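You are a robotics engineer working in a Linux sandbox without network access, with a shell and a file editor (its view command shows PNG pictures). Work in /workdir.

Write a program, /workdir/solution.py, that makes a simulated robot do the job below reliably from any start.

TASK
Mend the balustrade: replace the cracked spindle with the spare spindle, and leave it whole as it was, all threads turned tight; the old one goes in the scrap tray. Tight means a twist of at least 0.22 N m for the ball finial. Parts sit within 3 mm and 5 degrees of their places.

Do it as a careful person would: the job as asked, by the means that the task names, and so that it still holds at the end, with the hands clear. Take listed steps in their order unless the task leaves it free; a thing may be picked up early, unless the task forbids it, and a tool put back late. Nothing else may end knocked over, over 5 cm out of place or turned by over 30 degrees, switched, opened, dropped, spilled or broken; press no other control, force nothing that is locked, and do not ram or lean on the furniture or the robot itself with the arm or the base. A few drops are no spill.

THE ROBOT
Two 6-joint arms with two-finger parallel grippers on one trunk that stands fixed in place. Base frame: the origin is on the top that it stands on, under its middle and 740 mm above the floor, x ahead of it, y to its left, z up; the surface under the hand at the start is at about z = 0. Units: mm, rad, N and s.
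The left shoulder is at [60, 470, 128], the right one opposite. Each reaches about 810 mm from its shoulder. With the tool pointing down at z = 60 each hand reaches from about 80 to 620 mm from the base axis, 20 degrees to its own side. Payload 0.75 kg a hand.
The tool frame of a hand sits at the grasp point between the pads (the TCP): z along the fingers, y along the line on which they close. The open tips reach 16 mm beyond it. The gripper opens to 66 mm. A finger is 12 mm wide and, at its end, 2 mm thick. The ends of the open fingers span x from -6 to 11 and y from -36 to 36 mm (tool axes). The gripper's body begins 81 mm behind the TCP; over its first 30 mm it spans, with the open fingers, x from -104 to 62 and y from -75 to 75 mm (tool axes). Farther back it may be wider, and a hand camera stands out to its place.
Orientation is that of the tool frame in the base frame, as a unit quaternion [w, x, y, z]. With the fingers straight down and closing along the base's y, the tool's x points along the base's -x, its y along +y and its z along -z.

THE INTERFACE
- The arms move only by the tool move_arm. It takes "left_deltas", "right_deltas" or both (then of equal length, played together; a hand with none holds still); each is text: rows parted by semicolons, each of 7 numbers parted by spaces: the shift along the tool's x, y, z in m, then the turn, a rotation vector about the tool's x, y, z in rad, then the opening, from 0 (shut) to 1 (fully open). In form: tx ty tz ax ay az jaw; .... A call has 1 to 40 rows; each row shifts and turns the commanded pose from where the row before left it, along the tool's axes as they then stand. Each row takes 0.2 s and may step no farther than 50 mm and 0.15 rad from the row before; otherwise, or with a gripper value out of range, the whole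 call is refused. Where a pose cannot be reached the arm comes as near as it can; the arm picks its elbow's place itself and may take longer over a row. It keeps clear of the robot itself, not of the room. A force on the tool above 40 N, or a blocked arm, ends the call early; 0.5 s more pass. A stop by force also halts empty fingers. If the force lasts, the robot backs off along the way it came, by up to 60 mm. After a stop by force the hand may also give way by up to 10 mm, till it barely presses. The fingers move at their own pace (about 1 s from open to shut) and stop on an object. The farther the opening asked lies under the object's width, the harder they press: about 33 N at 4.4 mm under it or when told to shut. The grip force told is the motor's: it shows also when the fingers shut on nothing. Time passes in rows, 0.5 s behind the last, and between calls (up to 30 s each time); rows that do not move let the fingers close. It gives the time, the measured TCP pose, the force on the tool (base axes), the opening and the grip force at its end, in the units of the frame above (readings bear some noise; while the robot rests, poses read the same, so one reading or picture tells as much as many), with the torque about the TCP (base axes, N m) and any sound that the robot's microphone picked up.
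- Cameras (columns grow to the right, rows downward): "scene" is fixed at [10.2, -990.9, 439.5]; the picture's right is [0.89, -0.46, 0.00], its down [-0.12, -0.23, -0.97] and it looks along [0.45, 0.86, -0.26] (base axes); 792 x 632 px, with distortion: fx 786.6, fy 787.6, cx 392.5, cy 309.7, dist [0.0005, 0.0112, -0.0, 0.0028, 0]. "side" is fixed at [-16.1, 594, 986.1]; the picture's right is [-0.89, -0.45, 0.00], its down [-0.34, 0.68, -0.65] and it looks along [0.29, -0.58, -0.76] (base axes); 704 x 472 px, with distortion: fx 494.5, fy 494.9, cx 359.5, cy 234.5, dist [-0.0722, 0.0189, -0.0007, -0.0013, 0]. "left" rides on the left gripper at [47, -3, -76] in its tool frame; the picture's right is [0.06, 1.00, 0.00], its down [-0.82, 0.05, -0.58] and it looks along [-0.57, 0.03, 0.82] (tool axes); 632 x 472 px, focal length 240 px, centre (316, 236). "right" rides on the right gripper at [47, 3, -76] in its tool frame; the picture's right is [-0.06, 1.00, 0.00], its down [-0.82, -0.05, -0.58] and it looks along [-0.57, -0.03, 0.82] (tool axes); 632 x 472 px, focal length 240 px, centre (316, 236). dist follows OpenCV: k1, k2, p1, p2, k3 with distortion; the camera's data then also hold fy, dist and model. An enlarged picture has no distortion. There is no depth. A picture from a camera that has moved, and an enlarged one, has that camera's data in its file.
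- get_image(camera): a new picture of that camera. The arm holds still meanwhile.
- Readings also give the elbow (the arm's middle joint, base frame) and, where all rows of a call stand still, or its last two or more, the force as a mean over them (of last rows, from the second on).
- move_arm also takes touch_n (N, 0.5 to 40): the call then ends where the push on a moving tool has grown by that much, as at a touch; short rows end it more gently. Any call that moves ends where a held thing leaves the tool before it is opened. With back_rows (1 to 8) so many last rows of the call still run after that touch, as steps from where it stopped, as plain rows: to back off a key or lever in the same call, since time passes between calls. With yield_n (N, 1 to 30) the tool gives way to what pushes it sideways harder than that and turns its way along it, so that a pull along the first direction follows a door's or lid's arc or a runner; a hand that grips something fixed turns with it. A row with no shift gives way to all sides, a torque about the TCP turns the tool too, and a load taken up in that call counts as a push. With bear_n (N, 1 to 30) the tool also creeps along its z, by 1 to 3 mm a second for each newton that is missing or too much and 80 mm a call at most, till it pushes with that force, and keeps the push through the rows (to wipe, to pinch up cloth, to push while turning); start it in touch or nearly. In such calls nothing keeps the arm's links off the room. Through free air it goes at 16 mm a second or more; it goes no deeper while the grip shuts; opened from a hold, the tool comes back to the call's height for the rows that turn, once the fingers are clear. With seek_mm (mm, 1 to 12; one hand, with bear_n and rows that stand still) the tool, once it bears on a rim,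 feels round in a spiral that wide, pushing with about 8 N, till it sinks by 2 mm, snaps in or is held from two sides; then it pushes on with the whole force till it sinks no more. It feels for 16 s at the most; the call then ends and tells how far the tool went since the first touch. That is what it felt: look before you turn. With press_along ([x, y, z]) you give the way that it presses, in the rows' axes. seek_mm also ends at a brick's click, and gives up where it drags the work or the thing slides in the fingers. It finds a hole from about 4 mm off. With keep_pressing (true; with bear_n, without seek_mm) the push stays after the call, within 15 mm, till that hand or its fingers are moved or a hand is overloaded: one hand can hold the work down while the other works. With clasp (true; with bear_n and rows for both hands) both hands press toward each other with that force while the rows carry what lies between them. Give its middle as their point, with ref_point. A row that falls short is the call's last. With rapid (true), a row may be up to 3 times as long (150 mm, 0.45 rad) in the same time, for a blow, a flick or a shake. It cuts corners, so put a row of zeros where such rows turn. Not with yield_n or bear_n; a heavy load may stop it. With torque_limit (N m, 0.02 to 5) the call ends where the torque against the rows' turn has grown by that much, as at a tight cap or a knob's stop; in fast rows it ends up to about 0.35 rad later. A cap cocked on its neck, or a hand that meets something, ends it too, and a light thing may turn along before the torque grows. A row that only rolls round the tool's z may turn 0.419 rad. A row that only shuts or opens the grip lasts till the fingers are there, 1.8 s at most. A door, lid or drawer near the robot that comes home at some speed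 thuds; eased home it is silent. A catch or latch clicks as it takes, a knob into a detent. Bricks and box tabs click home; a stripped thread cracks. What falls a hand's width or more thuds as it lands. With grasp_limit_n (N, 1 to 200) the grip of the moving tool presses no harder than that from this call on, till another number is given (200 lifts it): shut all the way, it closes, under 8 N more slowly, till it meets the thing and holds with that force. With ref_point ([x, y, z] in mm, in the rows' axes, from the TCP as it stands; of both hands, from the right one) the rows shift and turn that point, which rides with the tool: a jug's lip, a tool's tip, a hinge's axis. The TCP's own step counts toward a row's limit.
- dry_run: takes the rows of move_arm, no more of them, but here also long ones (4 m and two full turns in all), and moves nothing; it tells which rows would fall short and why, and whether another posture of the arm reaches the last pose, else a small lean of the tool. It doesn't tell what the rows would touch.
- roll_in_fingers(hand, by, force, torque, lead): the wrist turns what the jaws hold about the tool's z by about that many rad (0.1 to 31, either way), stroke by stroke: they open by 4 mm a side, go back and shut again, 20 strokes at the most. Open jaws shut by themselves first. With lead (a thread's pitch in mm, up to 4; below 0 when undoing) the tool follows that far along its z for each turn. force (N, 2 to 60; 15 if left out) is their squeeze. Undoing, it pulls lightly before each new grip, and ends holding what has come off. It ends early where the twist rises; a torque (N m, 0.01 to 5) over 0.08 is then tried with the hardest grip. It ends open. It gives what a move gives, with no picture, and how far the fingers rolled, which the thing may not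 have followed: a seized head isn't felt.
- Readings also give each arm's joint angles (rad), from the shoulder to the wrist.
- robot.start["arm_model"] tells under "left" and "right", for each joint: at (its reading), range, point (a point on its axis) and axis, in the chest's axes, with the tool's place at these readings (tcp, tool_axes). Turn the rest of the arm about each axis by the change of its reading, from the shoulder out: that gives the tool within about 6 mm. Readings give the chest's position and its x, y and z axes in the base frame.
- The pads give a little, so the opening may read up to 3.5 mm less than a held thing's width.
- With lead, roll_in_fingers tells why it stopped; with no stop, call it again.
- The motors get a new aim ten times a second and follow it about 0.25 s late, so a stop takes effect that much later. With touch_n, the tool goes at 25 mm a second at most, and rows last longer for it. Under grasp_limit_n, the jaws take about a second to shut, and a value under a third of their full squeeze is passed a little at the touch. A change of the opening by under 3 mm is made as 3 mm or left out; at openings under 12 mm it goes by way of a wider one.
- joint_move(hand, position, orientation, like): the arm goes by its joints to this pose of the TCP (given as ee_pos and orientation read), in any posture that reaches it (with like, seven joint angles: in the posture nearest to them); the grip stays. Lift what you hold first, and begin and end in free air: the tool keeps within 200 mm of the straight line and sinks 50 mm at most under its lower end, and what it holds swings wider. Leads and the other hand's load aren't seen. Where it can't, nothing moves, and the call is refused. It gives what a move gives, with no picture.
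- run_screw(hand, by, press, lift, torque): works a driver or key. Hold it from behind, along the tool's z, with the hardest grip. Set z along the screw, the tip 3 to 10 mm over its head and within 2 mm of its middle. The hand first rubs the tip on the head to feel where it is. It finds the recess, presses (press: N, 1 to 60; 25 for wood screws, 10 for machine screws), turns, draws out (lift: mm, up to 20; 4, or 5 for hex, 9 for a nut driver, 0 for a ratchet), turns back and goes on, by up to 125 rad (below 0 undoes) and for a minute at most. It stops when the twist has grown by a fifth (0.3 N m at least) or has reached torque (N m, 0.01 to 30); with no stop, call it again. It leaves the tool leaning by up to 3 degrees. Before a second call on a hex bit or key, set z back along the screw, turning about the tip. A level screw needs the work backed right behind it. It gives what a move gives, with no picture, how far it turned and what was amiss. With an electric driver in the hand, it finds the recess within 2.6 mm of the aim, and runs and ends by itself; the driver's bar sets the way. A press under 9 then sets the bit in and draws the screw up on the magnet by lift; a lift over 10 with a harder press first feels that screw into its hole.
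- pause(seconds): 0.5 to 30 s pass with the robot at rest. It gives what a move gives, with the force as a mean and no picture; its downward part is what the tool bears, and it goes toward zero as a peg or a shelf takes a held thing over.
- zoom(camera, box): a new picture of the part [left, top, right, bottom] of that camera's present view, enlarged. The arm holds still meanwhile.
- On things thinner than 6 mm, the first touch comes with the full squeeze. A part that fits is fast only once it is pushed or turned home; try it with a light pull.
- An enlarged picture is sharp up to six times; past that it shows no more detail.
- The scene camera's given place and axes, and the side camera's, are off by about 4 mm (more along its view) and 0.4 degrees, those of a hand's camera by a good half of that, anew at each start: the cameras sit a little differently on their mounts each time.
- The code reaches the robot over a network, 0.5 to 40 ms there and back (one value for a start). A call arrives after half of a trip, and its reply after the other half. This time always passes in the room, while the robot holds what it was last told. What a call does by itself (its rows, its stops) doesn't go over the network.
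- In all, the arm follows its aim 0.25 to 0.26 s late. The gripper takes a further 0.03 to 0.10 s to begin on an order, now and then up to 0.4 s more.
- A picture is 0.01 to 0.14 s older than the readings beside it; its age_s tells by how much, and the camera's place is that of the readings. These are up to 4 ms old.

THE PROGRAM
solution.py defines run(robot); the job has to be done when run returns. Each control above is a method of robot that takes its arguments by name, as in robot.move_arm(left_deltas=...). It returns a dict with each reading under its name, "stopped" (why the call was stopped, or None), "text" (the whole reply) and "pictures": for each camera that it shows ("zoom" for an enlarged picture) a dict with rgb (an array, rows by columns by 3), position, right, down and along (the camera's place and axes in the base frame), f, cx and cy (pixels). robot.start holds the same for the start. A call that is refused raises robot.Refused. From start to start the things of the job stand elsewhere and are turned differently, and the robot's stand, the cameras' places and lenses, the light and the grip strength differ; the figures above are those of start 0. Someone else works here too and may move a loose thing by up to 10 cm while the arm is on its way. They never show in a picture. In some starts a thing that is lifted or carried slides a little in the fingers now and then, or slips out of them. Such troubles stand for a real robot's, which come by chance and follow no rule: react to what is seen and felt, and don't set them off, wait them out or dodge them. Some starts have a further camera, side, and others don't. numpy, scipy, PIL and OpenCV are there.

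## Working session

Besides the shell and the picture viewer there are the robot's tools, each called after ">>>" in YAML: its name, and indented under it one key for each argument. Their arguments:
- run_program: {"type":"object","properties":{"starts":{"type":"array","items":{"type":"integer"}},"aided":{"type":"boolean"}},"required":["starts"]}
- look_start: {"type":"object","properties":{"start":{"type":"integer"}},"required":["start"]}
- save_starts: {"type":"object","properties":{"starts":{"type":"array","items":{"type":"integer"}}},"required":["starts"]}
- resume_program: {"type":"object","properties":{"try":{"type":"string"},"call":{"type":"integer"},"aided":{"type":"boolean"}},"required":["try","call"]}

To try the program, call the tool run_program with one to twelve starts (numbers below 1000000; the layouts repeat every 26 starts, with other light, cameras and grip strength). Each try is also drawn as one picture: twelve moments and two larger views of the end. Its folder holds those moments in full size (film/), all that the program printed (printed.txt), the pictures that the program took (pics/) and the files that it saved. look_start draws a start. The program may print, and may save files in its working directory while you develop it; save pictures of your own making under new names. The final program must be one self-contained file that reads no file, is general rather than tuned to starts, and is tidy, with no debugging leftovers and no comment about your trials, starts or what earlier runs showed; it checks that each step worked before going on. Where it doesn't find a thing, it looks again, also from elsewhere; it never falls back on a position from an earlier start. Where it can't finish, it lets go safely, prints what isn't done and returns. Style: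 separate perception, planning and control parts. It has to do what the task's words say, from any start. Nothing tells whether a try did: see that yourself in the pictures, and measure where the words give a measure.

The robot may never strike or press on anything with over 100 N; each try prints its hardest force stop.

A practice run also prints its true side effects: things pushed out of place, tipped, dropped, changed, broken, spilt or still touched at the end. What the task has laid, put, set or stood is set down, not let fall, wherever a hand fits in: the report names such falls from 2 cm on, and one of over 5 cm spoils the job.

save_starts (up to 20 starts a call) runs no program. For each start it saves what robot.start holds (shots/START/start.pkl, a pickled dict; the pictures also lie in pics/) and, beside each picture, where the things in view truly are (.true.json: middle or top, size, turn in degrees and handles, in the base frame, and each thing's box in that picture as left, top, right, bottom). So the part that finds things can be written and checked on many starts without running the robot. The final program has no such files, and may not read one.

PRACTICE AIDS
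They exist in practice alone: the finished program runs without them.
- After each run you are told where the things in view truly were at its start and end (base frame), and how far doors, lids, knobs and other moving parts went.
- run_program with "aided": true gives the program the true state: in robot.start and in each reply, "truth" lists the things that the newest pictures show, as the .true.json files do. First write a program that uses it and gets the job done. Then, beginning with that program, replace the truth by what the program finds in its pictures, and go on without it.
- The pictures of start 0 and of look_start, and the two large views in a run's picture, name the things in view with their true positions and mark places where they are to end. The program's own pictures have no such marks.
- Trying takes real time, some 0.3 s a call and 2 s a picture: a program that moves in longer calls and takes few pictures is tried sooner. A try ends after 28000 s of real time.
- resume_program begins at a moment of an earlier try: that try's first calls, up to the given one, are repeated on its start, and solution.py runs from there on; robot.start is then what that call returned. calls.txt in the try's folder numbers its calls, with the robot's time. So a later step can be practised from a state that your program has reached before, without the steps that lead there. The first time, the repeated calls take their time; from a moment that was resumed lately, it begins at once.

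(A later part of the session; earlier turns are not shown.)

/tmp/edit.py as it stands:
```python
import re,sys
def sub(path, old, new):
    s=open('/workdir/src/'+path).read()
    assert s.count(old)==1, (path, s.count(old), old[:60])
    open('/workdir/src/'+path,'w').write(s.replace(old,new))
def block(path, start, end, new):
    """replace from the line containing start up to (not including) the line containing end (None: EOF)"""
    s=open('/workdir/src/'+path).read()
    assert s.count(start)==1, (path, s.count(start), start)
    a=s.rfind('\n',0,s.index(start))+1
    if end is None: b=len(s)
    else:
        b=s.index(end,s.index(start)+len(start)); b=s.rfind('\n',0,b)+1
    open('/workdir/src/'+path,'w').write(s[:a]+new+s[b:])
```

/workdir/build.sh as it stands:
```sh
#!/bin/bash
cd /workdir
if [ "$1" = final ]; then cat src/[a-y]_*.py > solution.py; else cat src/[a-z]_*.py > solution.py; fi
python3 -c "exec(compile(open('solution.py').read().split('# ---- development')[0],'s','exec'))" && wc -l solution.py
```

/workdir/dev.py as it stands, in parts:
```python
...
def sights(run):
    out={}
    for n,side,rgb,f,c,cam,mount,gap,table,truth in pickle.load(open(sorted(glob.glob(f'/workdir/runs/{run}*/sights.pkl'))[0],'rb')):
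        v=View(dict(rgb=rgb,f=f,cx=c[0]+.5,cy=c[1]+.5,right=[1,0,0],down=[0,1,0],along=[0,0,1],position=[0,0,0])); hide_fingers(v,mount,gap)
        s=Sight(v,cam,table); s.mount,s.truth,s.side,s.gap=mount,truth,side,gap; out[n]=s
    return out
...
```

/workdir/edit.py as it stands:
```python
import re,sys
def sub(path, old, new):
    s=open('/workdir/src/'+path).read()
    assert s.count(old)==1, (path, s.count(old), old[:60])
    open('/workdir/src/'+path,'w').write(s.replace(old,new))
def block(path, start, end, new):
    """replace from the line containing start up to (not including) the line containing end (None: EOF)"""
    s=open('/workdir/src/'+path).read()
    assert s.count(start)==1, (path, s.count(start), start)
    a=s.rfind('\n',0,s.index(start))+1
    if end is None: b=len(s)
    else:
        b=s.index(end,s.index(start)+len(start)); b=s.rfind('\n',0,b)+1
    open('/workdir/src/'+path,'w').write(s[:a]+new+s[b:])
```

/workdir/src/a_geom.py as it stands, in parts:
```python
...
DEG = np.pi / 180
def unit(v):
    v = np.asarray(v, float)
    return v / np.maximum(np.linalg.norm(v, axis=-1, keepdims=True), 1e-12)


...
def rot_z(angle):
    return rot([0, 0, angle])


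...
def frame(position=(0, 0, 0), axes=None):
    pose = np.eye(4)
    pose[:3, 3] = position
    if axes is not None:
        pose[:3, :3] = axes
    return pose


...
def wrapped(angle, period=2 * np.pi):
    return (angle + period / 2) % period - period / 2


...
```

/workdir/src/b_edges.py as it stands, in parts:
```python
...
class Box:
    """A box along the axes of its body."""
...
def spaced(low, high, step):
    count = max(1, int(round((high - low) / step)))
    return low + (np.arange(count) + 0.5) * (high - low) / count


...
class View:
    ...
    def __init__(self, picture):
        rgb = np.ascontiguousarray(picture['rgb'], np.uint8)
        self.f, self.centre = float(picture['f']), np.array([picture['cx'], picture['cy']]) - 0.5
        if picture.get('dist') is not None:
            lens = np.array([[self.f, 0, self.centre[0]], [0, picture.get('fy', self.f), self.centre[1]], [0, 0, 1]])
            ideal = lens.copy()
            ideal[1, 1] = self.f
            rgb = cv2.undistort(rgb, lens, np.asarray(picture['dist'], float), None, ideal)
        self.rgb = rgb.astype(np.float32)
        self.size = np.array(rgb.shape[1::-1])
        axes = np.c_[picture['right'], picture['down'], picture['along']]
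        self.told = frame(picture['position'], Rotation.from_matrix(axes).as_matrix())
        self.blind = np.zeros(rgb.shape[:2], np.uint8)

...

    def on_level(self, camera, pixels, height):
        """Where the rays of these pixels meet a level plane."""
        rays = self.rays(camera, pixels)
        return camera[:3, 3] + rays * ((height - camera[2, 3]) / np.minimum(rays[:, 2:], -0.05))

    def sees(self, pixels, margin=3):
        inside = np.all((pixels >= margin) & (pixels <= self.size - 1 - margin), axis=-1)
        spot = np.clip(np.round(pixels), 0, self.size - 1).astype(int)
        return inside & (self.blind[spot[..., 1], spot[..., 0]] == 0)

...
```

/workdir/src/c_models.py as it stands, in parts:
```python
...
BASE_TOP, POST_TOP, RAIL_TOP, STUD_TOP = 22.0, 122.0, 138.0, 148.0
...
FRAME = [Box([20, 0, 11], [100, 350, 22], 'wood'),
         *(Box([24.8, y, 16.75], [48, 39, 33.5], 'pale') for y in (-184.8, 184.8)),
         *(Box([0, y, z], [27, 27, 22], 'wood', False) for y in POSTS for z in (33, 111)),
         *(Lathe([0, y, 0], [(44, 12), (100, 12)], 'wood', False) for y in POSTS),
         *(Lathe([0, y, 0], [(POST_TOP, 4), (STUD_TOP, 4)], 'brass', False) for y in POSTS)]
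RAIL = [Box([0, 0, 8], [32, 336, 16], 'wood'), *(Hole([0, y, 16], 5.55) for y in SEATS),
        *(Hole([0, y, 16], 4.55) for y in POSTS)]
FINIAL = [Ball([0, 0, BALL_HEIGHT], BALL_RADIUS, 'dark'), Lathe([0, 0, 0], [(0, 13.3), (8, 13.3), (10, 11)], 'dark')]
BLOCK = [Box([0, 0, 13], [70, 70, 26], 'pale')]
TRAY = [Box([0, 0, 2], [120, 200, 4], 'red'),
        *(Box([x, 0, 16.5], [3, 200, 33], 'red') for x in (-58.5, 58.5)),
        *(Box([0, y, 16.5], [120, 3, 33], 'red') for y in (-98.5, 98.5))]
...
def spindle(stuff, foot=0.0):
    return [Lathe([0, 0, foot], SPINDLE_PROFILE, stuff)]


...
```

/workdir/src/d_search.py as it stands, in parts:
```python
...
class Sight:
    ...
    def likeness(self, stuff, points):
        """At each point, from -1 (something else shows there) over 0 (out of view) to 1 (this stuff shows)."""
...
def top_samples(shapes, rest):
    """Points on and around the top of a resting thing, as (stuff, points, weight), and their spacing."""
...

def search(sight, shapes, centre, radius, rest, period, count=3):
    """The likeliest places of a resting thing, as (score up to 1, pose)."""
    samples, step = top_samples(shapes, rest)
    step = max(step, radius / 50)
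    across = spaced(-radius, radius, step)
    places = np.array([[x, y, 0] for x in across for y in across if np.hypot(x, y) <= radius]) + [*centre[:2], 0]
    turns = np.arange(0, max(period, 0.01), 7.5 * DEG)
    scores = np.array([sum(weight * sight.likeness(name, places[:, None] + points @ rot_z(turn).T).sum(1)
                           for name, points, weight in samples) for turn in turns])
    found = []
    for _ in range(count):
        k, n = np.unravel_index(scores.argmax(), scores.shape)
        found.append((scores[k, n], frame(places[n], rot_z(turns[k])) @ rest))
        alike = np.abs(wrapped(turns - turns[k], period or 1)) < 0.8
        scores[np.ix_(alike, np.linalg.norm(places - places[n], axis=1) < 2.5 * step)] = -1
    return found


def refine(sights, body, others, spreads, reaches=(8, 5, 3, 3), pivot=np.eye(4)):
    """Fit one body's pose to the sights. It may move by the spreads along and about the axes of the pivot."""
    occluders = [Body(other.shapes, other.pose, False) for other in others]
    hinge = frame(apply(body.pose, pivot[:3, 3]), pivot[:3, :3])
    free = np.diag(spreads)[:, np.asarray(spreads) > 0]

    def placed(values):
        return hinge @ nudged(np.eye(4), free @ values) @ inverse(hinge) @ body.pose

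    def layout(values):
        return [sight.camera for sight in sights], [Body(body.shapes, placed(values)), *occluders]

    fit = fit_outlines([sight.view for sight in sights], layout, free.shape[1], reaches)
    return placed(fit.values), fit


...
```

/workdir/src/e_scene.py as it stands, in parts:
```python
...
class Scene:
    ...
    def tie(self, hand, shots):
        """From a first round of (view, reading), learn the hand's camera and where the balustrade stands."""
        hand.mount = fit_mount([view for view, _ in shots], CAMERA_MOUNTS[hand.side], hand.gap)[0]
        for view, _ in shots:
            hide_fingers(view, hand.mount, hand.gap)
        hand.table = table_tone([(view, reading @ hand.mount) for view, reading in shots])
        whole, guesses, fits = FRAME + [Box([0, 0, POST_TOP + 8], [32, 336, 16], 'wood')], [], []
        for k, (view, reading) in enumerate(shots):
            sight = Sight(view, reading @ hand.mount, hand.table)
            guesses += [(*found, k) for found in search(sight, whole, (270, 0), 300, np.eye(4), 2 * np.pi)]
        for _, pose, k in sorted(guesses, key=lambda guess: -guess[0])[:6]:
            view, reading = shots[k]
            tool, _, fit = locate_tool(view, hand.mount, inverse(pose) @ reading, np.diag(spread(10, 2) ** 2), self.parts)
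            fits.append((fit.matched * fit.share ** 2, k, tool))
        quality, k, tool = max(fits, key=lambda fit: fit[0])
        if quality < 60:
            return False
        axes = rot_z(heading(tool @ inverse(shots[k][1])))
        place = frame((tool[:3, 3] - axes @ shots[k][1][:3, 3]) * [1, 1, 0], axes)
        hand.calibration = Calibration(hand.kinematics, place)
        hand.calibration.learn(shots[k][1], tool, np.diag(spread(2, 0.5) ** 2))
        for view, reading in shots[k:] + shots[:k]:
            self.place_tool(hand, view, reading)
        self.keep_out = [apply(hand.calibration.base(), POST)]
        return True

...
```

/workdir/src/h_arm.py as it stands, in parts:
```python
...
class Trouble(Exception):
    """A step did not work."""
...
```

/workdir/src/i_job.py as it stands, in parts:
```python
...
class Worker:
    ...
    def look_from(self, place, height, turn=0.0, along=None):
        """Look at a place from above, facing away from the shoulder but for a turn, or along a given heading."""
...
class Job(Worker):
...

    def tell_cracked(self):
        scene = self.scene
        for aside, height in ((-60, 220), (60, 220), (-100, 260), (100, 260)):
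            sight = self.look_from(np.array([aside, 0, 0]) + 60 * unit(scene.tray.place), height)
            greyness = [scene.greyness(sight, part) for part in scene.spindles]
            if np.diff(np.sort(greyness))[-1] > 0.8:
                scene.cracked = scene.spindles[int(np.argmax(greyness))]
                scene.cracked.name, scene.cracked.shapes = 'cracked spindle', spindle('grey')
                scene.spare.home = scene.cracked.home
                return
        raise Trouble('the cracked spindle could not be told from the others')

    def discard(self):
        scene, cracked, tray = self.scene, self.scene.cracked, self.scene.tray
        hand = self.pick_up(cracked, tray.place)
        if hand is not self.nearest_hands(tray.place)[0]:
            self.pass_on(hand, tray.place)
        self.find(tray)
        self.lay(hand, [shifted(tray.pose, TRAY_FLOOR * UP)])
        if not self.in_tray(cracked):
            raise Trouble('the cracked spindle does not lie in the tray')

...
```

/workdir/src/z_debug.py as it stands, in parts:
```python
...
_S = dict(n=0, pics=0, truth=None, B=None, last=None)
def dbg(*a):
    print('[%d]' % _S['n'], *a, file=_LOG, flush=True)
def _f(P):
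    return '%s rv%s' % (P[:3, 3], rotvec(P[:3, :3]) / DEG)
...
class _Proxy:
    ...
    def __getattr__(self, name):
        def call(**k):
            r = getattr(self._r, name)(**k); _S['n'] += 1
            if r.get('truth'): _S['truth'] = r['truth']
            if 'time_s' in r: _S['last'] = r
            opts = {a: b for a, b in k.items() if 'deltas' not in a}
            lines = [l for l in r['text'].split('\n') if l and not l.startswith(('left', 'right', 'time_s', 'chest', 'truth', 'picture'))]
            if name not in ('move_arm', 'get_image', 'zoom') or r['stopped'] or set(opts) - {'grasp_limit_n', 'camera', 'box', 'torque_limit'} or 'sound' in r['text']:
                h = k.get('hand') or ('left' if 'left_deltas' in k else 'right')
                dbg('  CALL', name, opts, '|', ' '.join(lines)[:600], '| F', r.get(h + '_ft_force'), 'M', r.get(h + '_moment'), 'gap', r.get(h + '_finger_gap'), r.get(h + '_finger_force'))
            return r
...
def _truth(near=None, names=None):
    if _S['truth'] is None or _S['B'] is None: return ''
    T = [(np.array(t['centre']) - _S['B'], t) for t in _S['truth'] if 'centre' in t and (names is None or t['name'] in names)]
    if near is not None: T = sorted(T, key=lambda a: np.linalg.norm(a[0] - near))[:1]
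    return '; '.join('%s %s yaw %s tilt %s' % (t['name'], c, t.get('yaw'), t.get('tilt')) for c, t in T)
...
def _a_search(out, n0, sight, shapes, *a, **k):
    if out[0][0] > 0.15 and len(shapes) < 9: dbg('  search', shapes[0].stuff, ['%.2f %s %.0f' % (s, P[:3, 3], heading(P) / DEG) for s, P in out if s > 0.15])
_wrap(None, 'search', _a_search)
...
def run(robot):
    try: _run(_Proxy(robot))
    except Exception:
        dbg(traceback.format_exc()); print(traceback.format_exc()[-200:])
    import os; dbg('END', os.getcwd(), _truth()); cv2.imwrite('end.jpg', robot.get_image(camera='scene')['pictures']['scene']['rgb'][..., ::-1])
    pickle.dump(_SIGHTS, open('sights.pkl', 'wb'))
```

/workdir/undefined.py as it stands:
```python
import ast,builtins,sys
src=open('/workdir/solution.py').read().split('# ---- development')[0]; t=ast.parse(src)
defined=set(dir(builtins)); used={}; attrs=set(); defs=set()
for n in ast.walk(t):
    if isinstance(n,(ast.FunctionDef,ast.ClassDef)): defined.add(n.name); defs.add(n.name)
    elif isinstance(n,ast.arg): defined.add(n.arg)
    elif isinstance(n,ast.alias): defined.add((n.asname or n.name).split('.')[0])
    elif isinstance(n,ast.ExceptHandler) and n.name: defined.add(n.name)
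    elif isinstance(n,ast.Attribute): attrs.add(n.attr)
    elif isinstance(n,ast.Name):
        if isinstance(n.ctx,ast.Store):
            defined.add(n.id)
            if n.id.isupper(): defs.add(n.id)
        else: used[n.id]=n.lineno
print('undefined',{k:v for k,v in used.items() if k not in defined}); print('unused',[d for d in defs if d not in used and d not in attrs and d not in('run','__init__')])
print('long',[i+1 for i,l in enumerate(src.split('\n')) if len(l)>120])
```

```bash
cd /workdir && cat > e1.py <<'EOF'
exec(open('/workdir/edit.py').read())
block('d_search.py', 'def search(', 'def refine(', '''def search(sight, shapes, centre, radius, rest, period, count=3):
    """The likeliest places of a resting thing, as (score up to 1, pose)."""
    samples, step = top_samples(shapes, rest)
    step = max(step, radius / 50)
    across = spaced(-radius, radius, step)
    places = np.stack([*np.meshgrid(across, across), np.zeros((len(across), len(across)))], -1).reshape(-1, 3)
    places = places[np.linalg.norm(places, axis=1) <= radius] + [*centre[:2], 0]
    stuff, points, _ = max(samples[:-2], key=lambda sample: len(sample[1]))
    core = points[np.argsort(np.linalg.norm(points[:, :2], axis=1))[:24:3]]
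    likely = np.mean(sight.likeness(stuff, places[:, None] + core) > 0, axis=1)
    places = places[np.argsort(-likely)[:min(np.count_nonzero(likely), 900)]]
    turns = np.arange(0, max(period, 0.01), 7.5 * DEG)
    scores = np.array([sum(weight * sight.likeness(name, places[:, None] + points @ rot_z(turn).T).sum(1)
                           for name, points, weight in samples) for turn in turns])
    found = []
    for _ in range(count if len(places) else 0):
        k, n = np.unravel_index(scores.argmax(), scores.shape)
        found.append((scores[k, n], frame(places[n], rot_z(turns[k])) @ rest))
        alike = np.abs(wrapped(turns - turns[k], period or 1)) < 0.8
        scores[np.ix_(alike, np.linalg.norm(places - places[n], axis=1) < 2.5 * step)] = -1
    return found


''')
block('b_edges.py', '    def on_level(', '    def sees(', '')
block('i_job.py', '    def tell_cracked(', '    def discard(', '''    def tell_cracked(self):
        scene = self.scene
        for aside, height in ((-35, 235), (-90, 205), (25, 235)):
            sight = self.look_from(30 * unit(scene.tray.place) + [aside, 0, 0], height, along=0.0)
            greyness = [scene.greyness(sight, part) for part in scene.spindles]
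            if max(greyness) > 0.3 and np.diff(np.sort(greyness))[-1] > 0.8:
                scene.cracked = scene.spindles[int(np.argmax(greyness))]
                scene.cracked.name, scene.cracked.shapes = 'cracked spindle', spindle('grey')
                scene.spare.home = scene.cracked.home
                return
        raise Trouble('the cracked spindle could not be told from the others')

''')
sub('e_scene.py', "quality, k, tool = max(fits, key=lambda fit: fit[0])", "quality, k, tool = max(fits, key=lambda fit: fit[0], default=(0, 0, None))")
sub('z_debug.py', "if out[0][0] > 0.15 and", "if out and out[0][0] > 0.15 and")
sub('z_debug.py', '''    print('[%d]' % _S['n'], *a, file=_LOG, flush=True)''', '''    print('[%d]' % _S['n'], *a, file=_LOG, flush=True)
_CPU = [(0, _time.process_time(), _time.time())]''')
sub('z_debug.py', "r = getattr(self._r, name)(**k); _S['n'] += 1", "gap = _time.process_time() - _CPU[-1][1]; gap > 5 and dbg('  CPU %.0f s, wall %.0f' % (gap, _time.time() - _CPU[-1][2]))\n            r = getattr(self._r, name)(**k); _S['n'] += 1; _CPU.append((gap, _time.process_time(), _time.time()))")
sub('z_debug.py', "dbg('END', os.getcwd(), _truth())", "dbg('CPU total %.0f most %.0f' % (sum(c[0] for c in _CPU), max(c[0] for c in _CPU))); dbg('END', _truth())")
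sub('z_debug.py', "    import os; ", "    ")
EOF
cp src/d_search.py /tmp/old_search.py; python3 e1.py; grep -n "told" src/*.py | grep -v h_arm; cat > t3.py <<'EOF'
exec(open('dev.py').read())
new=search; exec(open('/tmp/old_search.py').read()); old=search
whole=FRAME + [Box([0, 0, POST_TOP + 8], [32, 336, 16], 'wood')]
tn=to=0
for run in ('015_start44','015_start42','015_start33'):
  S=sights(run); keys=list(S)
  for n in keys[:4]+keys[8::9]:
    s=S[n]
    for name,shapes,per,rad in (('tray',TRAY,np.pi,520),('block',BLOCK+spindle('pale',26),np.pi/2,520),('whole',whole,2*np.pi,300),('fin',FINIAL,0,330),('rail',RAIL,np.pi,330)):
        t=time.time(); a=old(s,shapes,np.zeros(3),rad,np.eye(4),per); to+=time.time()-t
        t=time.time(); b=new(s,shapes,np.zeros(3),rad,np.eye(4),per); tn+=time.time()-t
        if a[0][0]>.3 and (not b or abs(a[0][0]-b[0][0])>.01): print(run,n,name,'%.2f'%a[0][0],a[0][1][:2,3],b and ('%.2f'%b[0][0],b[0][1][:2,3]))
print(to,tn)
EOF
timeout 570 python3 t3.py
```

```text
src/b_edges.py:179:        self.told = frame(picture['position'], Rotation.from_matrix(axes).as_matrix())
src/i_job.py:326:        raise Trouble('the cracked spindle could not be told from the others')
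015_start44 443 block 0.40 [286.  317.2] ('0.05', array([ -15.6, -296.4]))
177.64373135566711 14.280030488967896
```

```bash
cd /workdir && python3 - <<'EOF'
exec(open('/workdir/edit.py').read())
sub('b_edges.py', '''        axes = np.c_[picture['right'], picture['down'], picture['along']]
        self.told = frame(picture['position'], Rotation.from_matrix(axes).as_matrix())
''', '')
EOF
./build.sh; python3 undefined.py | tail -20
```

```text
2045 solution.py
undefined {}
unused []
long [808, 886, 1042, 1185, 1209, 1328]
```

>>> run_program:
  starts: [42,51,43,47,48,49,50,31,27,26]
  aided: true

```text
start 42: the program ran to its end; ended at 1271 s after 694 calls; force stops 0; side effects: none; picture: runs/016_start42/film.png
truly, at the start (base frame, mm): spindle middle [135.0, -13.0, 71.0], turned -90.0 degrees; spindle middle [135.0, -71.0, 71.0], turned -90.0 degrees; spare spindle middle [-4.0, -308.0, 75.0], turned -98.0 degrees; spindle middle [135.0, -187.0, 71.0], turned -90.0 degrees; top rail middle [135.0, -100.0, 130.0], turned -90.0 degrees; ball finial middle [135.0, 45.0, 159.0], turned -90.0 degrees; ball finial middle [135.0, -245.0, 159.0], turned -90.0 degrees; cracked spindle middle [135.0, -129.0, 71.0], turned -90.0 degrees; gallery scrap top [135.0, 245.0, 4.0], turned -90.0 degrees; leaflet middle [405.0, -336.0, 133.0], turned -89.0 degrees; scrap tray middle [135.0, 245.0, 18.0], turned -90.0 degrees; drilled block middle [-4.0, -308.0, 13.0], turned -98.0 degrees
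truly, at the end (base frame, mm): spindle middle [135.0, -13.0, 71.0], turned -90.0 degrees; spindle middle [135.0, -71.0, 71.0], turned -90.0 degrees; spare spindle middle [135.0, -129.0, 71.0], turned -122.0 degrees; spindle middle [135.0, -187.0, 71.0], turned -90.0 degrees; top rail middle [135.0, -101.0, 130.0], turned -90.0 degrees; ball finial middle [135.0, 45.0, 159.0], turned -165.0 degrees; ball finial middle [135.0, -245.0, 160.0], turned 112.0 degrees; cracked spindle middle [135.0, 265.0, 14.0], turned 177.0 degrees; gallery scrap top [135.0, 245.0, 4.0], turned -90.0 degrees; leaflet middle [405.0, -336.0, 133.0], turned -89.0 degrees; scrap tray middle [135.0, 245.0, 18.0], turned -90.0 degrees; drilled block middle [-4.0, -308.0, 13.0], turned -98.0 degrees

start 51: the program ran to its end; ended at 1651 s after 829 calls; force stops 0; side effects: none; picture: runs/016_start51/film.png
truly, at the start (base frame, mm): spindle middle [135.0, -13.0, 71.0], turned -90.0 degrees; spindle middle [135.0, -71.0, 71.0], turned -90.0 degrees; spare spindle middle [209.0, -430.0, 75.0], turned -103.0 degrees; spindle middle [135.0, -187.0, 71.0], turned -90.0 degrees; top rail middle [135.0, -100.0, 130.0], turned -90.0 degrees; ball finial middle [135.0, 45.0, 159.0], turned -90.0 degrees; ball finial middle [135.0, -245.0, 159.0], turned -90.0 degrees; cracked spindle middle [135.0, -129.0, 71.0], turned -90.0 degrees; gallery scrap top [135.0, 245.0, 4.0], turned -90.0 degrees; leaflet middle [458.0, -339.0, 133.0], turned -72.0 degrees; drilled block middle [209.0, -430.0, 13.0], turned -103.0 degrees; scrap tray middle [135.0, 245.0, 18.0], turned -90.0 degrees
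truly, at the end (base frame, mm): spindle middle [135.0, -13.0, 71.0], turned -90.0 degrees; spindle middle [135.0, -71.0, 71.0], turned -90.0 degrees; spare spindle middle [135.0, -129.0, 71.0], turned -15.0 degrees; spindle middle [135.0, -187.0, 71.0], turned -90.0 degrees; top rail middle [136.0, -101.0, 130.0], turned -90.0 degrees; ball finial middle [135.0, 45.0, 160.0], turned -64.0 degrees; ball finial middle [135.0, -245.0, 159.0], turned 123.0 degrees; cracked spindle middle [135.0, 266.0, 14.0], turned 177.0 degrees; gallery scrap top [135.0, 245.0, 4.0], turned -90.0 degrees; drilled block middle [209.0, -430.0, 13.0], turned -103.0 degrees; leaflet middle [458.0, -339.0, 133.0], turned -72.0 degrees; scrap tray middle [135.0, 245.0, 18.0], turned -90.0 degrees

start 43: the program ran to its end; ended at 1232 s after 682 calls; force stops 0; side effects: none; picture: runs/016_start43/film.png
truly, at the start (base frame, mm): spindle middle [285.0, 37.0, 71.0], turned -90.0 degrees; spindle middle [285.0, -21.0, 71.0], turned -90.0 degrees; spare spindle middle [231.0, -323.0, 75.0], turned -122.0 degrees; spindle middle [285.0, -137.0, 71.0], turned -90.0 degrees; top rail middle [285.0, -50.0, 130.0], turned -90.0 degrees; ball finial middle [285.0, 95.0, 159.0], turned -90.0 degrees; ball finial middle [285.0, -195.0, 159.0], turned -90.0 degrees; cracked spindle middle [285.0, -79.0, 71.0], turned -90.0 degrees; gallery scrap top [285.0, 295.0, 4.0], turned -90.0 degrees; drilled block middle [231.0, -323.0, 13.0], turned -122.0 degrees; scrap tray middle [285.0, 295.0, 18.0], turned -90.0 degrees; leaflet middle [581.0, -441.0, 133.0], turned -83.0 degrees
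truly, at the end (base frame, mm): spindle middle [285.0, 37.0, 71.0], turned -90.0 degrees; spindle middle [285.0, -21.0, 71.0], turned -90.0 degrees; spare spindle middle [285.0, -79.0, 71.0], turned -74.0 degrees; spindle middle [285.0, -137.0, 71.0], turned -90.0 degrees; top rail middle [284.0, -50.0, 130.0], turned -90.0 degrees; ball finial middle [285.0, 95.0, 159.0], turned 89.0 degrees; ball finial middle [285.0, -195.0, 160.0], turned 132.0 degrees; cracked spindle middle [285.0, 296.0, 14.0], turned -3.0 degrees; gallery scrap top [285.0, 295.0, 4.0], turned -90.0 degrees; drilled block middle [231.0, -323.0, 13.0], turned -122.0 degrees; scrap tray middle [285.0, 295.0, 18.0], turned -90.0 degrees; leaflet middle [581.0, -441.0, 133.0], turned -83.0 degrees

start 47: the program ran to its end; ended at 1233 s after 674 calls; force stops 0; side effects: none; picture: runs/016_start47/film.png
truly, at the start (base frame, mm): spindle middle [235.0, -13.0, 71.0], turned -90.0 degrees; spindle middle [235.0, -71.0, 71.0], turned -90.0 degrees; spare spindle middle [191.0, -375.0, 75.0], turned -100.0 degrees; spindle middle [235.0, -187.0, 71.0], turned -90.0 degrees; top rail middle [235.0, -100.0, 130.0], turned -90.0 degrees; ball finial middle [235.0, 45.0, 159.0], turned -90.0 degrees; ball finial middle [235.0, -245.0, 159.0], turned -90.0 degrees; cracked spindle middle [235.0, -129.0, 71.0], turned -90.0 degrees; gallery scrap top [235.0, 245.0, 4.0], turned -90.0 degrees; leaflet middle [471.0, -421.0, 133.0], turned -82.0 degrees; drilled block middle [191.0, -375.0, 13.0], turned -100.0 degrees; scrap tray middle [235.0, 245.0, 18.0], turned -90.0 degrees
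truly, at the end (base frame, mm): spindle middle [235.0, -13.0, 71.0], turned -90.0 degrees; spindle middle [235.0, -71.0, 71.0], turned -90.0 degrees; spare spindle middle [235.0, -129.0, 71.0], turned -46.0 degrees; spindle middle [235.0, -187.0, 71.0], turned -90.0 degrees; top rail middle [236.0, -100.0, 130.0], turned -90.0 degrees; ball finial middle [235.0, 45.0, 159.0], turned 94.0 degrees; ball finial middle [235.0, -245.0, 159.0], turned 113.0 degrees; cracked spindle middle [233.0, 255.0, 14.0], turned -3.0 degrees; gallery scrap top [235.0, 245.0, 4.0], turned -90.0 degrees; drilled block middle [191.0, -375.0, 13.0], turned -100.0 degrees; leaflet middle [471.0, -421.0, 133.0], turned -82.0 degrees; scrap tray middle [235.0, 245.0, 18.0], turned -90.0 degrees

start 48: the program ran to its end; ended at 1208 s after 652 calls; force stops 0; side effects: none; picture: runs/016_start48/film.png
truly, at the start (base frame, mm): spindle middle [285.0, 87.0, 71.0], turned -90.0 degrees; spindle middle [285.0, 29.0, 71.0], turned -90.0 degrees; spare spindle middle [296.0, -326.0, 75.0], turned -99.0 degrees; spindle middle [285.0, -87.0, 71.0], turned -90.0 degrees; top rail middle [285.0, 0.0, 130.0], turned -90.0 degrees; ball finial middle [285.0, 145.0, 159.0], turned -90.0 degrees; ball finial middle [285.0, -145.0, 159.0], turned -90.0 degrees; cracked spindle middle [285.0, -29.0, 71.0], turned -90.0 degrees; gallery scrap top [285.0, 345.0, 4.0], turned -90.0 degrees; drilled block middle [296.0, -326.0, 13.0], turned -99.0 degrees; scrap tray middle [285.0, 345.0, 18.0], turned -90.0 degrees
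truly, at the end (base frame, mm): spindle middle [285.0, 87.0, 71.0], turned -90.0 degrees; spindle middle [285.0, 29.0, 71.0], turned -90.0 degrees; spare spindle middle [285.0, -29.0, 71.0], turned -43.0 degrees; spindle middle [285.0, -87.0, 71.0], turned -90.0 degrees; top rail middle [285.0, 1.0, 130.0], turned -90.0 degrees; ball finial middle [285.0, 145.0, 160.0], turned 97.0 degrees; ball finial middle [285.0, -145.0, 160.0], turned 3.0 degrees; cracked spindle middle [283.0, 345.0, 14.0], turned -3.0 degrees; gallery scrap top [285.0, 344.0, 4.0], turned -90.0 degrees; scrap tray middle [285.0, 344.0, 18.0], turned -90.0 degrees; drilled block middle [296.0, -326.0, 13.0], turned -99.0 degrees; leaflet middle [603.0, -411.0, 133.0], turned -88.0 degrees

start 49: the program ran to its end; ended at 1423 s after 798 calls; force stops 2, the hardest at 54 N; side effects: none; picture: runs/016_start49/film.png
truly, at the start (base frame, mm): spindle middle [285.0, 37.0, 71.0], turned -90.0 degrees; spindle middle [285.0, -21.0, 71.0], turned -90.0 degrees; spare spindle middle [269.0, -358.0, 75.0], turned -125.0 degrees; spindle middle [285.0, -137.0, 71.0], turned -90.0 degrees; top rail middle [285.0, -50.0, 130.0], turned -90.0 degrees; ball finial middle [285.0, 95.0, 159.0], turned -90.0 degrees; ball finial middle [285.0, -195.0, 159.0], turned -90.0 degrees; cracked spindle middle [285.0, -79.0, 71.0], turned -90.0 degrees; gallery scrap top [285.0, 295.0, 4.0], turned -90.0 degrees; drilled block middle [269.0, -358.0, 13.0], turned -125.0 degrees; scrap tray middle [285.0, 295.0, 18.0], turned -90.0 degrees; leaflet middle [521.0, -441.0, 133.0], turned -99.0 degrees
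truly, at the end (base frame, mm): spindle middle [285.0, 37.0, 71.0], turned -90.0 degrees; spindle middle [285.0, -21.0, 71.0], turned -90.0 degrees; spare spindle middle [285.0, -79.0, 71.0], turned -63.0 degrees; spindle middle [285.0, -137.0, 71.0], turned -90.0 degrees; top rail middle [286.0, -50.0, 130.0], turned -90.0 degrees; ball finial middle [285.0, 95.0, 159.0], turned 81.0 degrees; ball finial middle [285.0, -195.0, 160.0], turned 116.0 degrees; cracked spindle middle [298.0, 289.0, 14.0], turned -177.0 degrees; gallery scrap top [299.0, 286.0, 4.0], turned -88.0 degrees; drilled block middle [269.0, -358.0, 13.0], turned -125.0 degrees; scrap tray middle [299.0, 286.0, 18.0], turned -88.0 degrees; leaflet middle [521.0, -441.0, 133.0], turned -99.0 degrees

start 50: the program ran to its end; ended at 1234 s after 682 calls; force stops 0; side effects: none; picture: runs/016_start50/film.png
truly, at the start (base frame, mm): spindle middle [235.0, 87.0, 71.0], turned -90.0 degrees; spindle middle [235.0, 29.0, 71.0], turned -90.0 degrees; spare spindle middle [356.0, -246.0, 75.0], turned -113.0 degrees; spindle middle [235.0, -87.0, 71.0], turned -90.0 degrees; top rail middle [235.0, 0.0, 130.0], turned -90.0 degrees; ball finial middle [235.0, 145.0, 159.0], turned -90.0 degrees; ball finial middle [235.0, -145.0, 159.0], turned -90.0 degrees; cracked spindle middle [235.0, -29.0, 71.0], turned -90.0 degrees; gallery scrap top [235.0, 345.0, 4.0], turned -90.0 degrees; drilled block middle [356.0, -246.0, 13.0], turned -113.0 degrees; scrap tray middle [235.0, 345.0, 18.0], turned -90.0 degrees
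truly, at the end (base frame, mm): spindle middle [235.0, 87.0, 71.0], turned -90.0 degrees; spindle middle [235.0, 29.0, 71.0], turned -90.0 degrees; spare spindle middle [235.0, -29.0, 71.0], turned -61.0 degrees; spindle middle [235.0, -87.0, 71.0], turned -90.0 degrees; top rail middle [235.0, 0.0, 130.0], turned -90.0 degrees; ball finial middle [235.0, 145.0, 159.0], turned -102.0 degrees; ball finial middle [235.0, -145.0, 160.0], turned 140.0 degrees; cracked spindle middle [235.0, 323.0, 14.0], turned -3.0 degrees; gallery scrap top [235.0, 344.0, 4.0], turned -90.0 degrees; scrap tray middle [235.0, 344.0, 18.0], turned -90.0 degrees; drilled block middle [356.0, -246.0, 13.0], turned -113.0 degrees; leaflet middle [601.0, -353.0, 133.0], turned -108.0 degrees

start 31: the program ran to its end; ended at 1257 s after 688 calls; force stops 0; side effects: none; picture: runs/016_start31/film.png
truly, at the start (base frame, mm): spindle middle [235.0, -13.0, 71.0], turned -90.0 degrees; spindle middle [235.0, -71.0, 71.0], turned -90.0 degrees; spare spindle middle [252.0, -414.0, 75.0], turned -121.0 degrees; spindle middle [235.0, -187.0, 71.0], turned -90.0 degrees; top rail middle [235.0, -100.0, 130.0], turned -90.0 degrees; ball finial middle [235.0, 45.0, 159.0], turned -90.0 degrees; ball finial middle [235.0, -245.0, 159.0], turned -90.0 degrees; cracked spindle middle [235.0, -129.0, 71.0], turned -90.0 degrees; gallery scrap top [235.0, 245.0, 4.0], turned -90.0 degrees; drilled block middle [252.0, -414.0, 13.0], turned -121.0 degrees; leaflet middle [526.0, -368.0, 133.0], turned -71.0 degrees; scrap tray middle [235.0, 245.0, 18.0], turned -90.0 degrees
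truly, at the end (base frame, mm): spindle middle [235.0, -13.0, 71.0], turned -90.0 degrees; spindle middle [235.0, -71.0, 71.0], turned -90.0 degrees; spare spindle middle [235.0, -129.0, 71.0], turned -47.0 degrees; spindle middle [235.0, -187.0, 71.0], turned -90.0 degrees; top rail middle [236.0, -100.0, 130.0], turned -90.0 degrees; ball finial middle [235.0, 45.0, 160.0], turned 93.0 degrees; ball finial middle [235.0, -245.0, 160.0], turned -77.0 degrees; cracked spindle middle [235.0, 251.0, 14.0], turned -3.0 degrees; gallery scrap top [236.0, 245.0, 4.0], turned -90.0 degrees; drilled block middle [252.0, -414.0, 13.0], turned -121.0 degrees; scrap tray middle [236.0, 245.0, 18.0], turned -90.0 degrees; leaflet middle [526.0, -368.0, 133.0], turned -71.0 degrees

start 27: the program ran to its end; ended at 1261 s after 702 calls; force stops 0; side effects: none; picture: runs/016_start27/film.png
truly, at the start (base frame, mm): spindle middle [235.0, -13.0, 71.0], turned -90.0 degrees; spindle middle [235.0, -71.0, 71.0], turned -90.0 degrees; spare spindle middle [266.0, -418.0, 75.0], turned -51.0 degrees; spindle middle [235.0, -187.0, 71.0], turned -90.0 degrees; top rail middle [235.0, -100.0, 130.0], turned -90.0 degrees; ball finial middle [235.0, 45.0, 159.0], turned -90.0 degrees; ball finial middle [235.0, -245.0, 159.0], turned -90.0 degrees; cracked spindle middle [235.0, -129.0, 71.0], turned -90.0 degrees; gallery scrap top [235.0, 245.0, 4.0], turned -90.0 degrees; drilled block middle [266.0, -418.0, 13.0], turned -51.0 degrees; scrap tray middle [235.0, 245.0, 18.0], turned -90.0 degrees; leaflet middle [599.0, -423.0, 133.0], turned -94.0 degrees
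truly, at the end (base frame, mm): spindle middle [235.0, -13.0, 71.0], turned -90.0 degrees; spindle middle [235.0, -71.0, 71.0], turned -90.0 degrees; spare spindle middle [235.0, -129.0, 71.0], turned 21.0 degrees; spindle middle [235.0, -187.0, 71.0], turned -90.0 degrees; top rail middle [235.0, -100.0, 130.0], turned -90.0 degrees; ball finial middle [235.0, 45.0, 159.0], turned -176.0 degrees; ball finial middle [235.0, -245.0, 160.0], turned 86.0 degrees; cracked spindle middle [234.0, 241.0, 14.0], turned -3.0 degrees; gallery scrap top [235.0, 245.0, 4.0], turned -90.0 degrees; drilled block middle [266.0, -418.0, 13.0], turned -51.0 degrees; scrap tray middle [235.0, 245.0, 18.0], turned -90.0 degrees; leaflet middle [599.0, -423.0, 133.0], turned -94.0 degrees

start 26: the program ran to its end; ended at 1198 s after 667 calls; force stops 0; side effects: none; picture: runs/016_start26/film.png
truly, at the start (base frame, mm): spindle middle [285.0, -13.0, 71.0], turned -90.0 degrees; spindle middle [285.0, -71.0, 71.0], turned -90.0 degrees; spare spindle middle [375.0, -353.0, 75.0], turned -71.0 degrees; spindle middle [285.0, -187.0, 71.0], turned -90.0 degrees; top rail middle [285.0, -100.0, 130.0], turned -90.0 degrees; ball finial middle [285.0, 45.0, 159.0], turned -90.0 degrees; ball finial middle [285.0, -245.0, 159.0], turned -90.0 degrees; cracked spindle middle [285.0, -129.0, 71.0], turned -90.0 degrees; gallery scrap top [285.0, 245.0, 4.0], turned -90.0 degrees; drilled block middle [375.0, -353.0, 13.0], turned -71.0 degrees; scrap tray middle [285.0, 245.0, 18.0], turned -90.0 degrees
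truly, at the end (base frame, mm): spindle middle [285.0, -13.0, 71.0], turned -90.0 degrees; spindle middle [285.0, -71.0, 71.0], turned -90.0 degrees; spare spindle middle [285.0, -129.0, 71.0], turned -2.0 degrees; spindle middle [285.0, -187.0, 71.0], turned -90.0 degrees; top rail middle [284.0, -101.0, 130.0], turned -90.0 degrees; ball finial middle [285.0, 45.0, 159.0], turned 90.0 degrees; ball finial middle [285.0, -245.0, 160.0], turned 91.0 degrees; cracked spindle middle [284.0, 248.0, 14.0], turned -3.0 degrees; gallery scrap top [285.0, 244.0, 4.0], turned -90.0 degrees; drilled block middle [374.0, -353.0, 13.0], turned -71.0 degrees; scrap tray middle [285.0, 244.0, 18.0], turned -90.0 degrees; leaflet middle [616.0, -407.0, 133.0], turned -102.0 degrees
```

```bash
cd /workdir; grep -h "CPU total" runs/016_start*/log.txt | tr '\n' ';'; echo; for r in runs/016_start*; do echo $r $(grep -c ">> offer" $r/log.txt); grep -E "TROUBLE in (fit_|discard|take_off|survey|tell)" $r/log.txt | cut -c1-130; done; awk '/>> discard/{p=1} />> fit_spare/{p=0} p' runs/016_start49/log.txt | grep -v -E "refine|search|locate|TROUBLE in (discard|pick)|>> (pick_up|recover)" | cut -c1-215 | head -60
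```

```text
[666] CPU total 67 most 5;[701] CPU total 78 most 5;[687] CPU total 68 most 5;[693] CPU total 76 most 6;[681] CPU total 66 most 5;[673] CPU total 67 most 6;[651] CPU total 67 most 5;[797] CPU total 107 most 5;[681] CPU total 69 most 6;[828] CPU total 84 most 5;
runs/016_start26 5
runs/016_start27 4
[301] TROUBLE in discard the cracked spindle slipped out of the fingers
runs/016_start31 6
runs/016_start42 4
runs/016_start43 4
runs/016_start47 4
runs/016_start48 4
runs/016_start49 4
[266] TROUBLE in take_off the rail slipped out of the fingers
[336] TROUBLE in discard the cracked spindle slipped out of the fingers
[386] TROUBLE in discard the left arm was stopped: stopped in row 2 (left hand): the force on the tool passed its limit at 54 N (t
[401] TROUBLE in discard the left arm was stopped: stopped in row 2 (left hand): the force on the tool passed its limit at 41 N (t
runs/016_start50 4
runs/016_start51 5
[641] TROUBLE in fit_finial a finial did not run down to the rail
[310] >> discard
[310] >> reach_for cracked spindle
[310]   route right [-35  31 233] [ -40 -362  329] -> [ -39.7 -362.1  328.6] face 1.3 tilt 0.5 room 1500 99
[313]   route left [-37 476 331] [-60 476 331] [-60 -19 178] [ -4 -19 178] -> [ -3.9 -19.1 157.7] face -68.3 tilt 14.0 room 5 72
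[325]   took cracked spindle gap 16.8 grip [23.4 -0.8 94.3] rv[ -93.8 -139.1   11.5] [1.1 1.1 0.8 1.1 0.6 0.8]
[332]   load cracked [ -1.1 -29.9  56.3] rv[-0.7  0.5 -0.3] corr [-0.5 -0.4  0.1] [ 0.6 -0.3  0. ] mid [ -0.7 -29.3 105.3] cracked spindle [ -1. -29. 105.] yaw -88.0 tilt 1
[332] >> find tray
[332]   route left [-100  -28  153] [-108    7  273] [-100  346  273] [  2 346 273] -> [  1.9 346.  215. ] face 0.3 tilt 0.0 room 26 37
[336]   CALL move_arm {'grasp_limit_n': 200} | heard: thud stopped in row 17 (left hand): the held thing left the tool; the commanded pose is now the measured one | F [1.1, -1.0, 1.8] M [-0.03, -0.04, -0.04] gap 0.0
[336] TROUBLE in find the cracked spindle slipped out of the fingers
[338] >> discard
[338] >> find cracked spindle
[338]   route left [-100  347  275] [-39 475 329] -> [-38.5 475.  329. ] face 0.8 tilt 0.3 room 1500 54
[339]   route right [ -40 -363  327] [-108    5  230] -> [-108.     4.6  230. ] face 75.1 tilt 0.0 room 1500 62
[343]   spot_seated cracked spindle False [-108.6    4.   172.8] rv[-0.7  0.7 -0.3] tilt 1 mid [-108.     4.6  221.8] spindle [ 0. 29. 71.] yaw -90.0 tilt 0
[343]   spot cracked spindle False [-108.6    4.   172.8] rv[-0.7  0.7 -0.3] tilt 1 mid [-108.     4.6  221.8] spindle [ 0. 29. 71.] yaw -90.0 tilt 0
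[343]   route right [-106    5  270] [-108    5  300] -> [-108.     4.6  300. ] face 75.1 tilt 0.0 room 1500 96
[347]   spot_seated cracked spindle False [-108.6    4.   172.8] rv[-0.7  0.7 -0.3] tilt 1 mid [-108.     4.6  221.8] spindle [ 0. 29. 71.] yaw -90.0 tilt 0
[347]   spot cracked spindle False [-108.6    4.   172.8] rv[-0.7  0.7 -0.3] tilt 1 mid [-108.     4.6  221.8] spindle [ 0. 29. 71.] yaw -90.0 tilt 0
[347]   route right [-107    5  300] [-108    5  300] -> [-108.     4.6  300. ] face 165.1 tilt 0.0 room 1500 99
[351]   spot_seated cracked spindle False [-108.6    4.   172.8] rv[-0.7  0.7 -0.3] tilt 1 mid [-108.     4.6  221.8] spindle [ 0. 29. 71.] yaw -90.0 tilt 0
[351]   spot cracked spindle False [-108.6    4.   172.8] rv[-0.7  0.7 -0.3] tilt 1 mid [-108.     4.6  221.8] spindle [ 0. 29. 71.] yaw -90.0 tilt 0
[351]   route right [-108    5  300] -> [-108.     4.6  300. ] face -14.9 tilt 0.0 room 1500 95
[354]   spot_seated cracked spindle False [-108.6    4.   172.8] rv[-0.7  0.7 -0.3] tilt 1 mid [-108.     4.6  221.8] spindle [ 0. 29. 71.] yaw -90.0 tilt 0
[354]   spot cracked spindle False [-108.6    4.   172.8] rv[-0.7  0.7 -0.3] tilt 1 mid [-108.     4.6  221.8] spindle [ 0. 29. 71.] yaw -90.0 tilt 0
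[354]   route right [-108    7  298] [-157   33  300] -> [-157.1   32.7  300. ] face 82.0 tilt 0.0 room 1500 47
[357]   spot_seated cracked spindle False [-108.6    4.   172.8] rv[-0.7  0.7 -0.3] tilt 1 mid [-108.     4.6  221.8] spindle [ 0. 29. 71.] yaw -90.0 tilt 0
[357]   spot cracked spindle False [-108.6    4.   172.8] rv[-0.7  0.7 -0.3] tilt 1 mid [-108.     4.6  221.8] spindle [ 0. 29. 71.] yaw -90.0 tilt 0
[357]   route right [-157   31  300] [ -40 -362  328] -> [ -39.7 -362.2  328.4] face 1.4 tilt 0.5 room 1500 50
[359]   route left [-39 473 328] [-12 126 300] -> [-11.6 125.9 300. ] face -62.2 tilt 0.0 room 1500 99
[363]   spot_seated cracked spindle False [-108.6    4.   172.8] rv[-0.7  0.7 -0.3] tilt 1 mid [-108.     4.6  221.8] spindle [ 0. 29. 71.] yaw -90.0 tilt 0
[363]   spot cracked spindle False [-108.6    4.   172.8] rv[-0.7  0.7 -0.3] tilt 1 mid [-108.     4.6  221.8] spindle [ 0. 29. 71.] yaw -90.0 tilt 0
[363]   route left [-13 126 304] [-39 475 329] -> [-38.6 475.1 329. ] face 0.8 tilt 0.3 room 1500 99
[364]   route right [ -40 -361  327] [-151 -147  300] -> [-151.4 -147.4  300. ] face 75.7 tilt 0.0 room 1500 99
[368]   spot_seated cracked spindle False [-108.6    4.   172.8] rv[-0.7  0.7 -0.3] tilt 1 mid [-108.     4.6  221.8] spindle [ 0. 29. 71.] yaw -90.0 tilt 0
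[368]   spot cracked spindle False [-108.6    4.   172.8] rv[-0.7  0.7 -0.3] tilt 1 mid [-108.     4.6  221.8] spindle [ 0. 29. 71.] yaw -90.0 tilt 0
[368]   route right [-152 -146  300] [  29 -145  300] -> [  28.6 -144.8  300. ] face 47.5 tilt 0.0 room 1500 99
[371]   spot_seated cracked spindle False [-108.6    4.   172.8] rv[-0.7  0.7 -0.3] tilt 1 mid [-108.     4.6  221.8] spindle [ 0. 29. 71.] yaw -90.0 tilt 0
[371]   spot cracked spindle False [-108.6    4.   172.8] rv[-0.7  0.7 -0.3] tilt 1 mid [-108.     4.6  221.8] spindle [ 0. 29. 71.] yaw -90.0 tilt 0
[371]   route right [  29 -143  298] [ -40 -362  328] -> [ -39.8 -362.2  328.4] face 1.4 tilt 0.5 room 1500 99
[372]   route left [-40 477 328] [-157  253  300] -> [-157.2  252.5  300. ] face -76.8 tilt 0.0 room 1500 99
[376]   spot_seated cracked spindle False [-108.6    4.   172.8] rv[-0.7  0.7 -0.3] tilt 1 mid [-108.     4.6  221.8] spindle [ 0. 29. 71.] yaw -90.0 tilt 0
[376]   spot cracked spindle True [-168.   320.7   11.6] rv[-82.6  49.  -47. ] tilt 92 mid [-125.   344.1    9.6] cracked spindle [-126.  343.   10.] yaw 120.0 tilt 91
[376] >> reach_for cracked spindle
[377]   route left [-157  251  377] [-100  251  377] [-100  372  377] [-100  372   57] -> [-74.8 371.5  57.1] face 28.6 tilt 15.0 room 25 21
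[384]   confirm cracked spindle True [-166.4  319.1   14.5] rv[-83.6  49.5 -46.6] tilt 93 mid [-123.5  342.7   11.5] cracked spindle [-126.  343.   10.] yaw 120.0 tilt 91
[386]   CALL move_arm {'grasp_limit_n': 200} | stops so far: 1, the hardest at 54 N stopped in row 2 (left hand): the force on the tool passed its limit at 54 N (the readings are from after the stop); the commanded 
[386] TROUBLE in reach_for the left arm was stopped: stopped in row 2 (left hand): the force on the tool passed its limit at 54 N (the readings are from after the stop); the commanded pose is now the measured one
[388] >> discard
[388] >> find cracked spindle
[388]   route left [-75 364  83] [-124  343  230] -> [-123.5  342.7  230. ] face -61.6 tilt 0.0 room 150 21
[391]   spot_seated cracked spindle False [-166.4  319.1   14.5] rv[-83.6  49.5 -46.6] tilt 93 mid [-123.5  342.7   11.5] cracked spindle [-126.  343.   10.] yaw 120.0 tilt 91
[391]   spot cracked spindle True [-167.9  320.6   11.6] rv[-81.7  49.  -47.7] tilt 92 mid [-124.7  343.7   10.2] cracked spindle [-126.  343.   10.] yaw 120.0 tilt 91
[391] >> reach_for cracked spindle
[392]   route left [-121  344  377] [-100  344  377] [-100  370  377] [-100  370   57] -> [-74.5 370.4  57.1] face 28.1 tilt 15.0 room 25 21
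[399]   confirm cracked spindle True [-166.5  319.3   14.6] rv[-83.3  49.3 -46.7] tilt 93 mid [-123.6  342.8   12. ] cracked spindle [-126.  343.   10.] yaw 120.0 tilt 91
[401]   CALL move_arm {'grasp_limit_n': 200} | stops so far: 2, the hardest at 54 N stopped in row 2 (left hand): the force on the tool passed its limit at 41 N (the readings are from after the stop); the commanded 
[401] TROUBLE in reach_for the left arm was stopped: stopped in row 2 (left hand): the force on the tool passed its limit at 41 N (the readings are from after the stop); the commanded pose is now the measured one
[403] >> discard
[403] >> find cracked spindle
```

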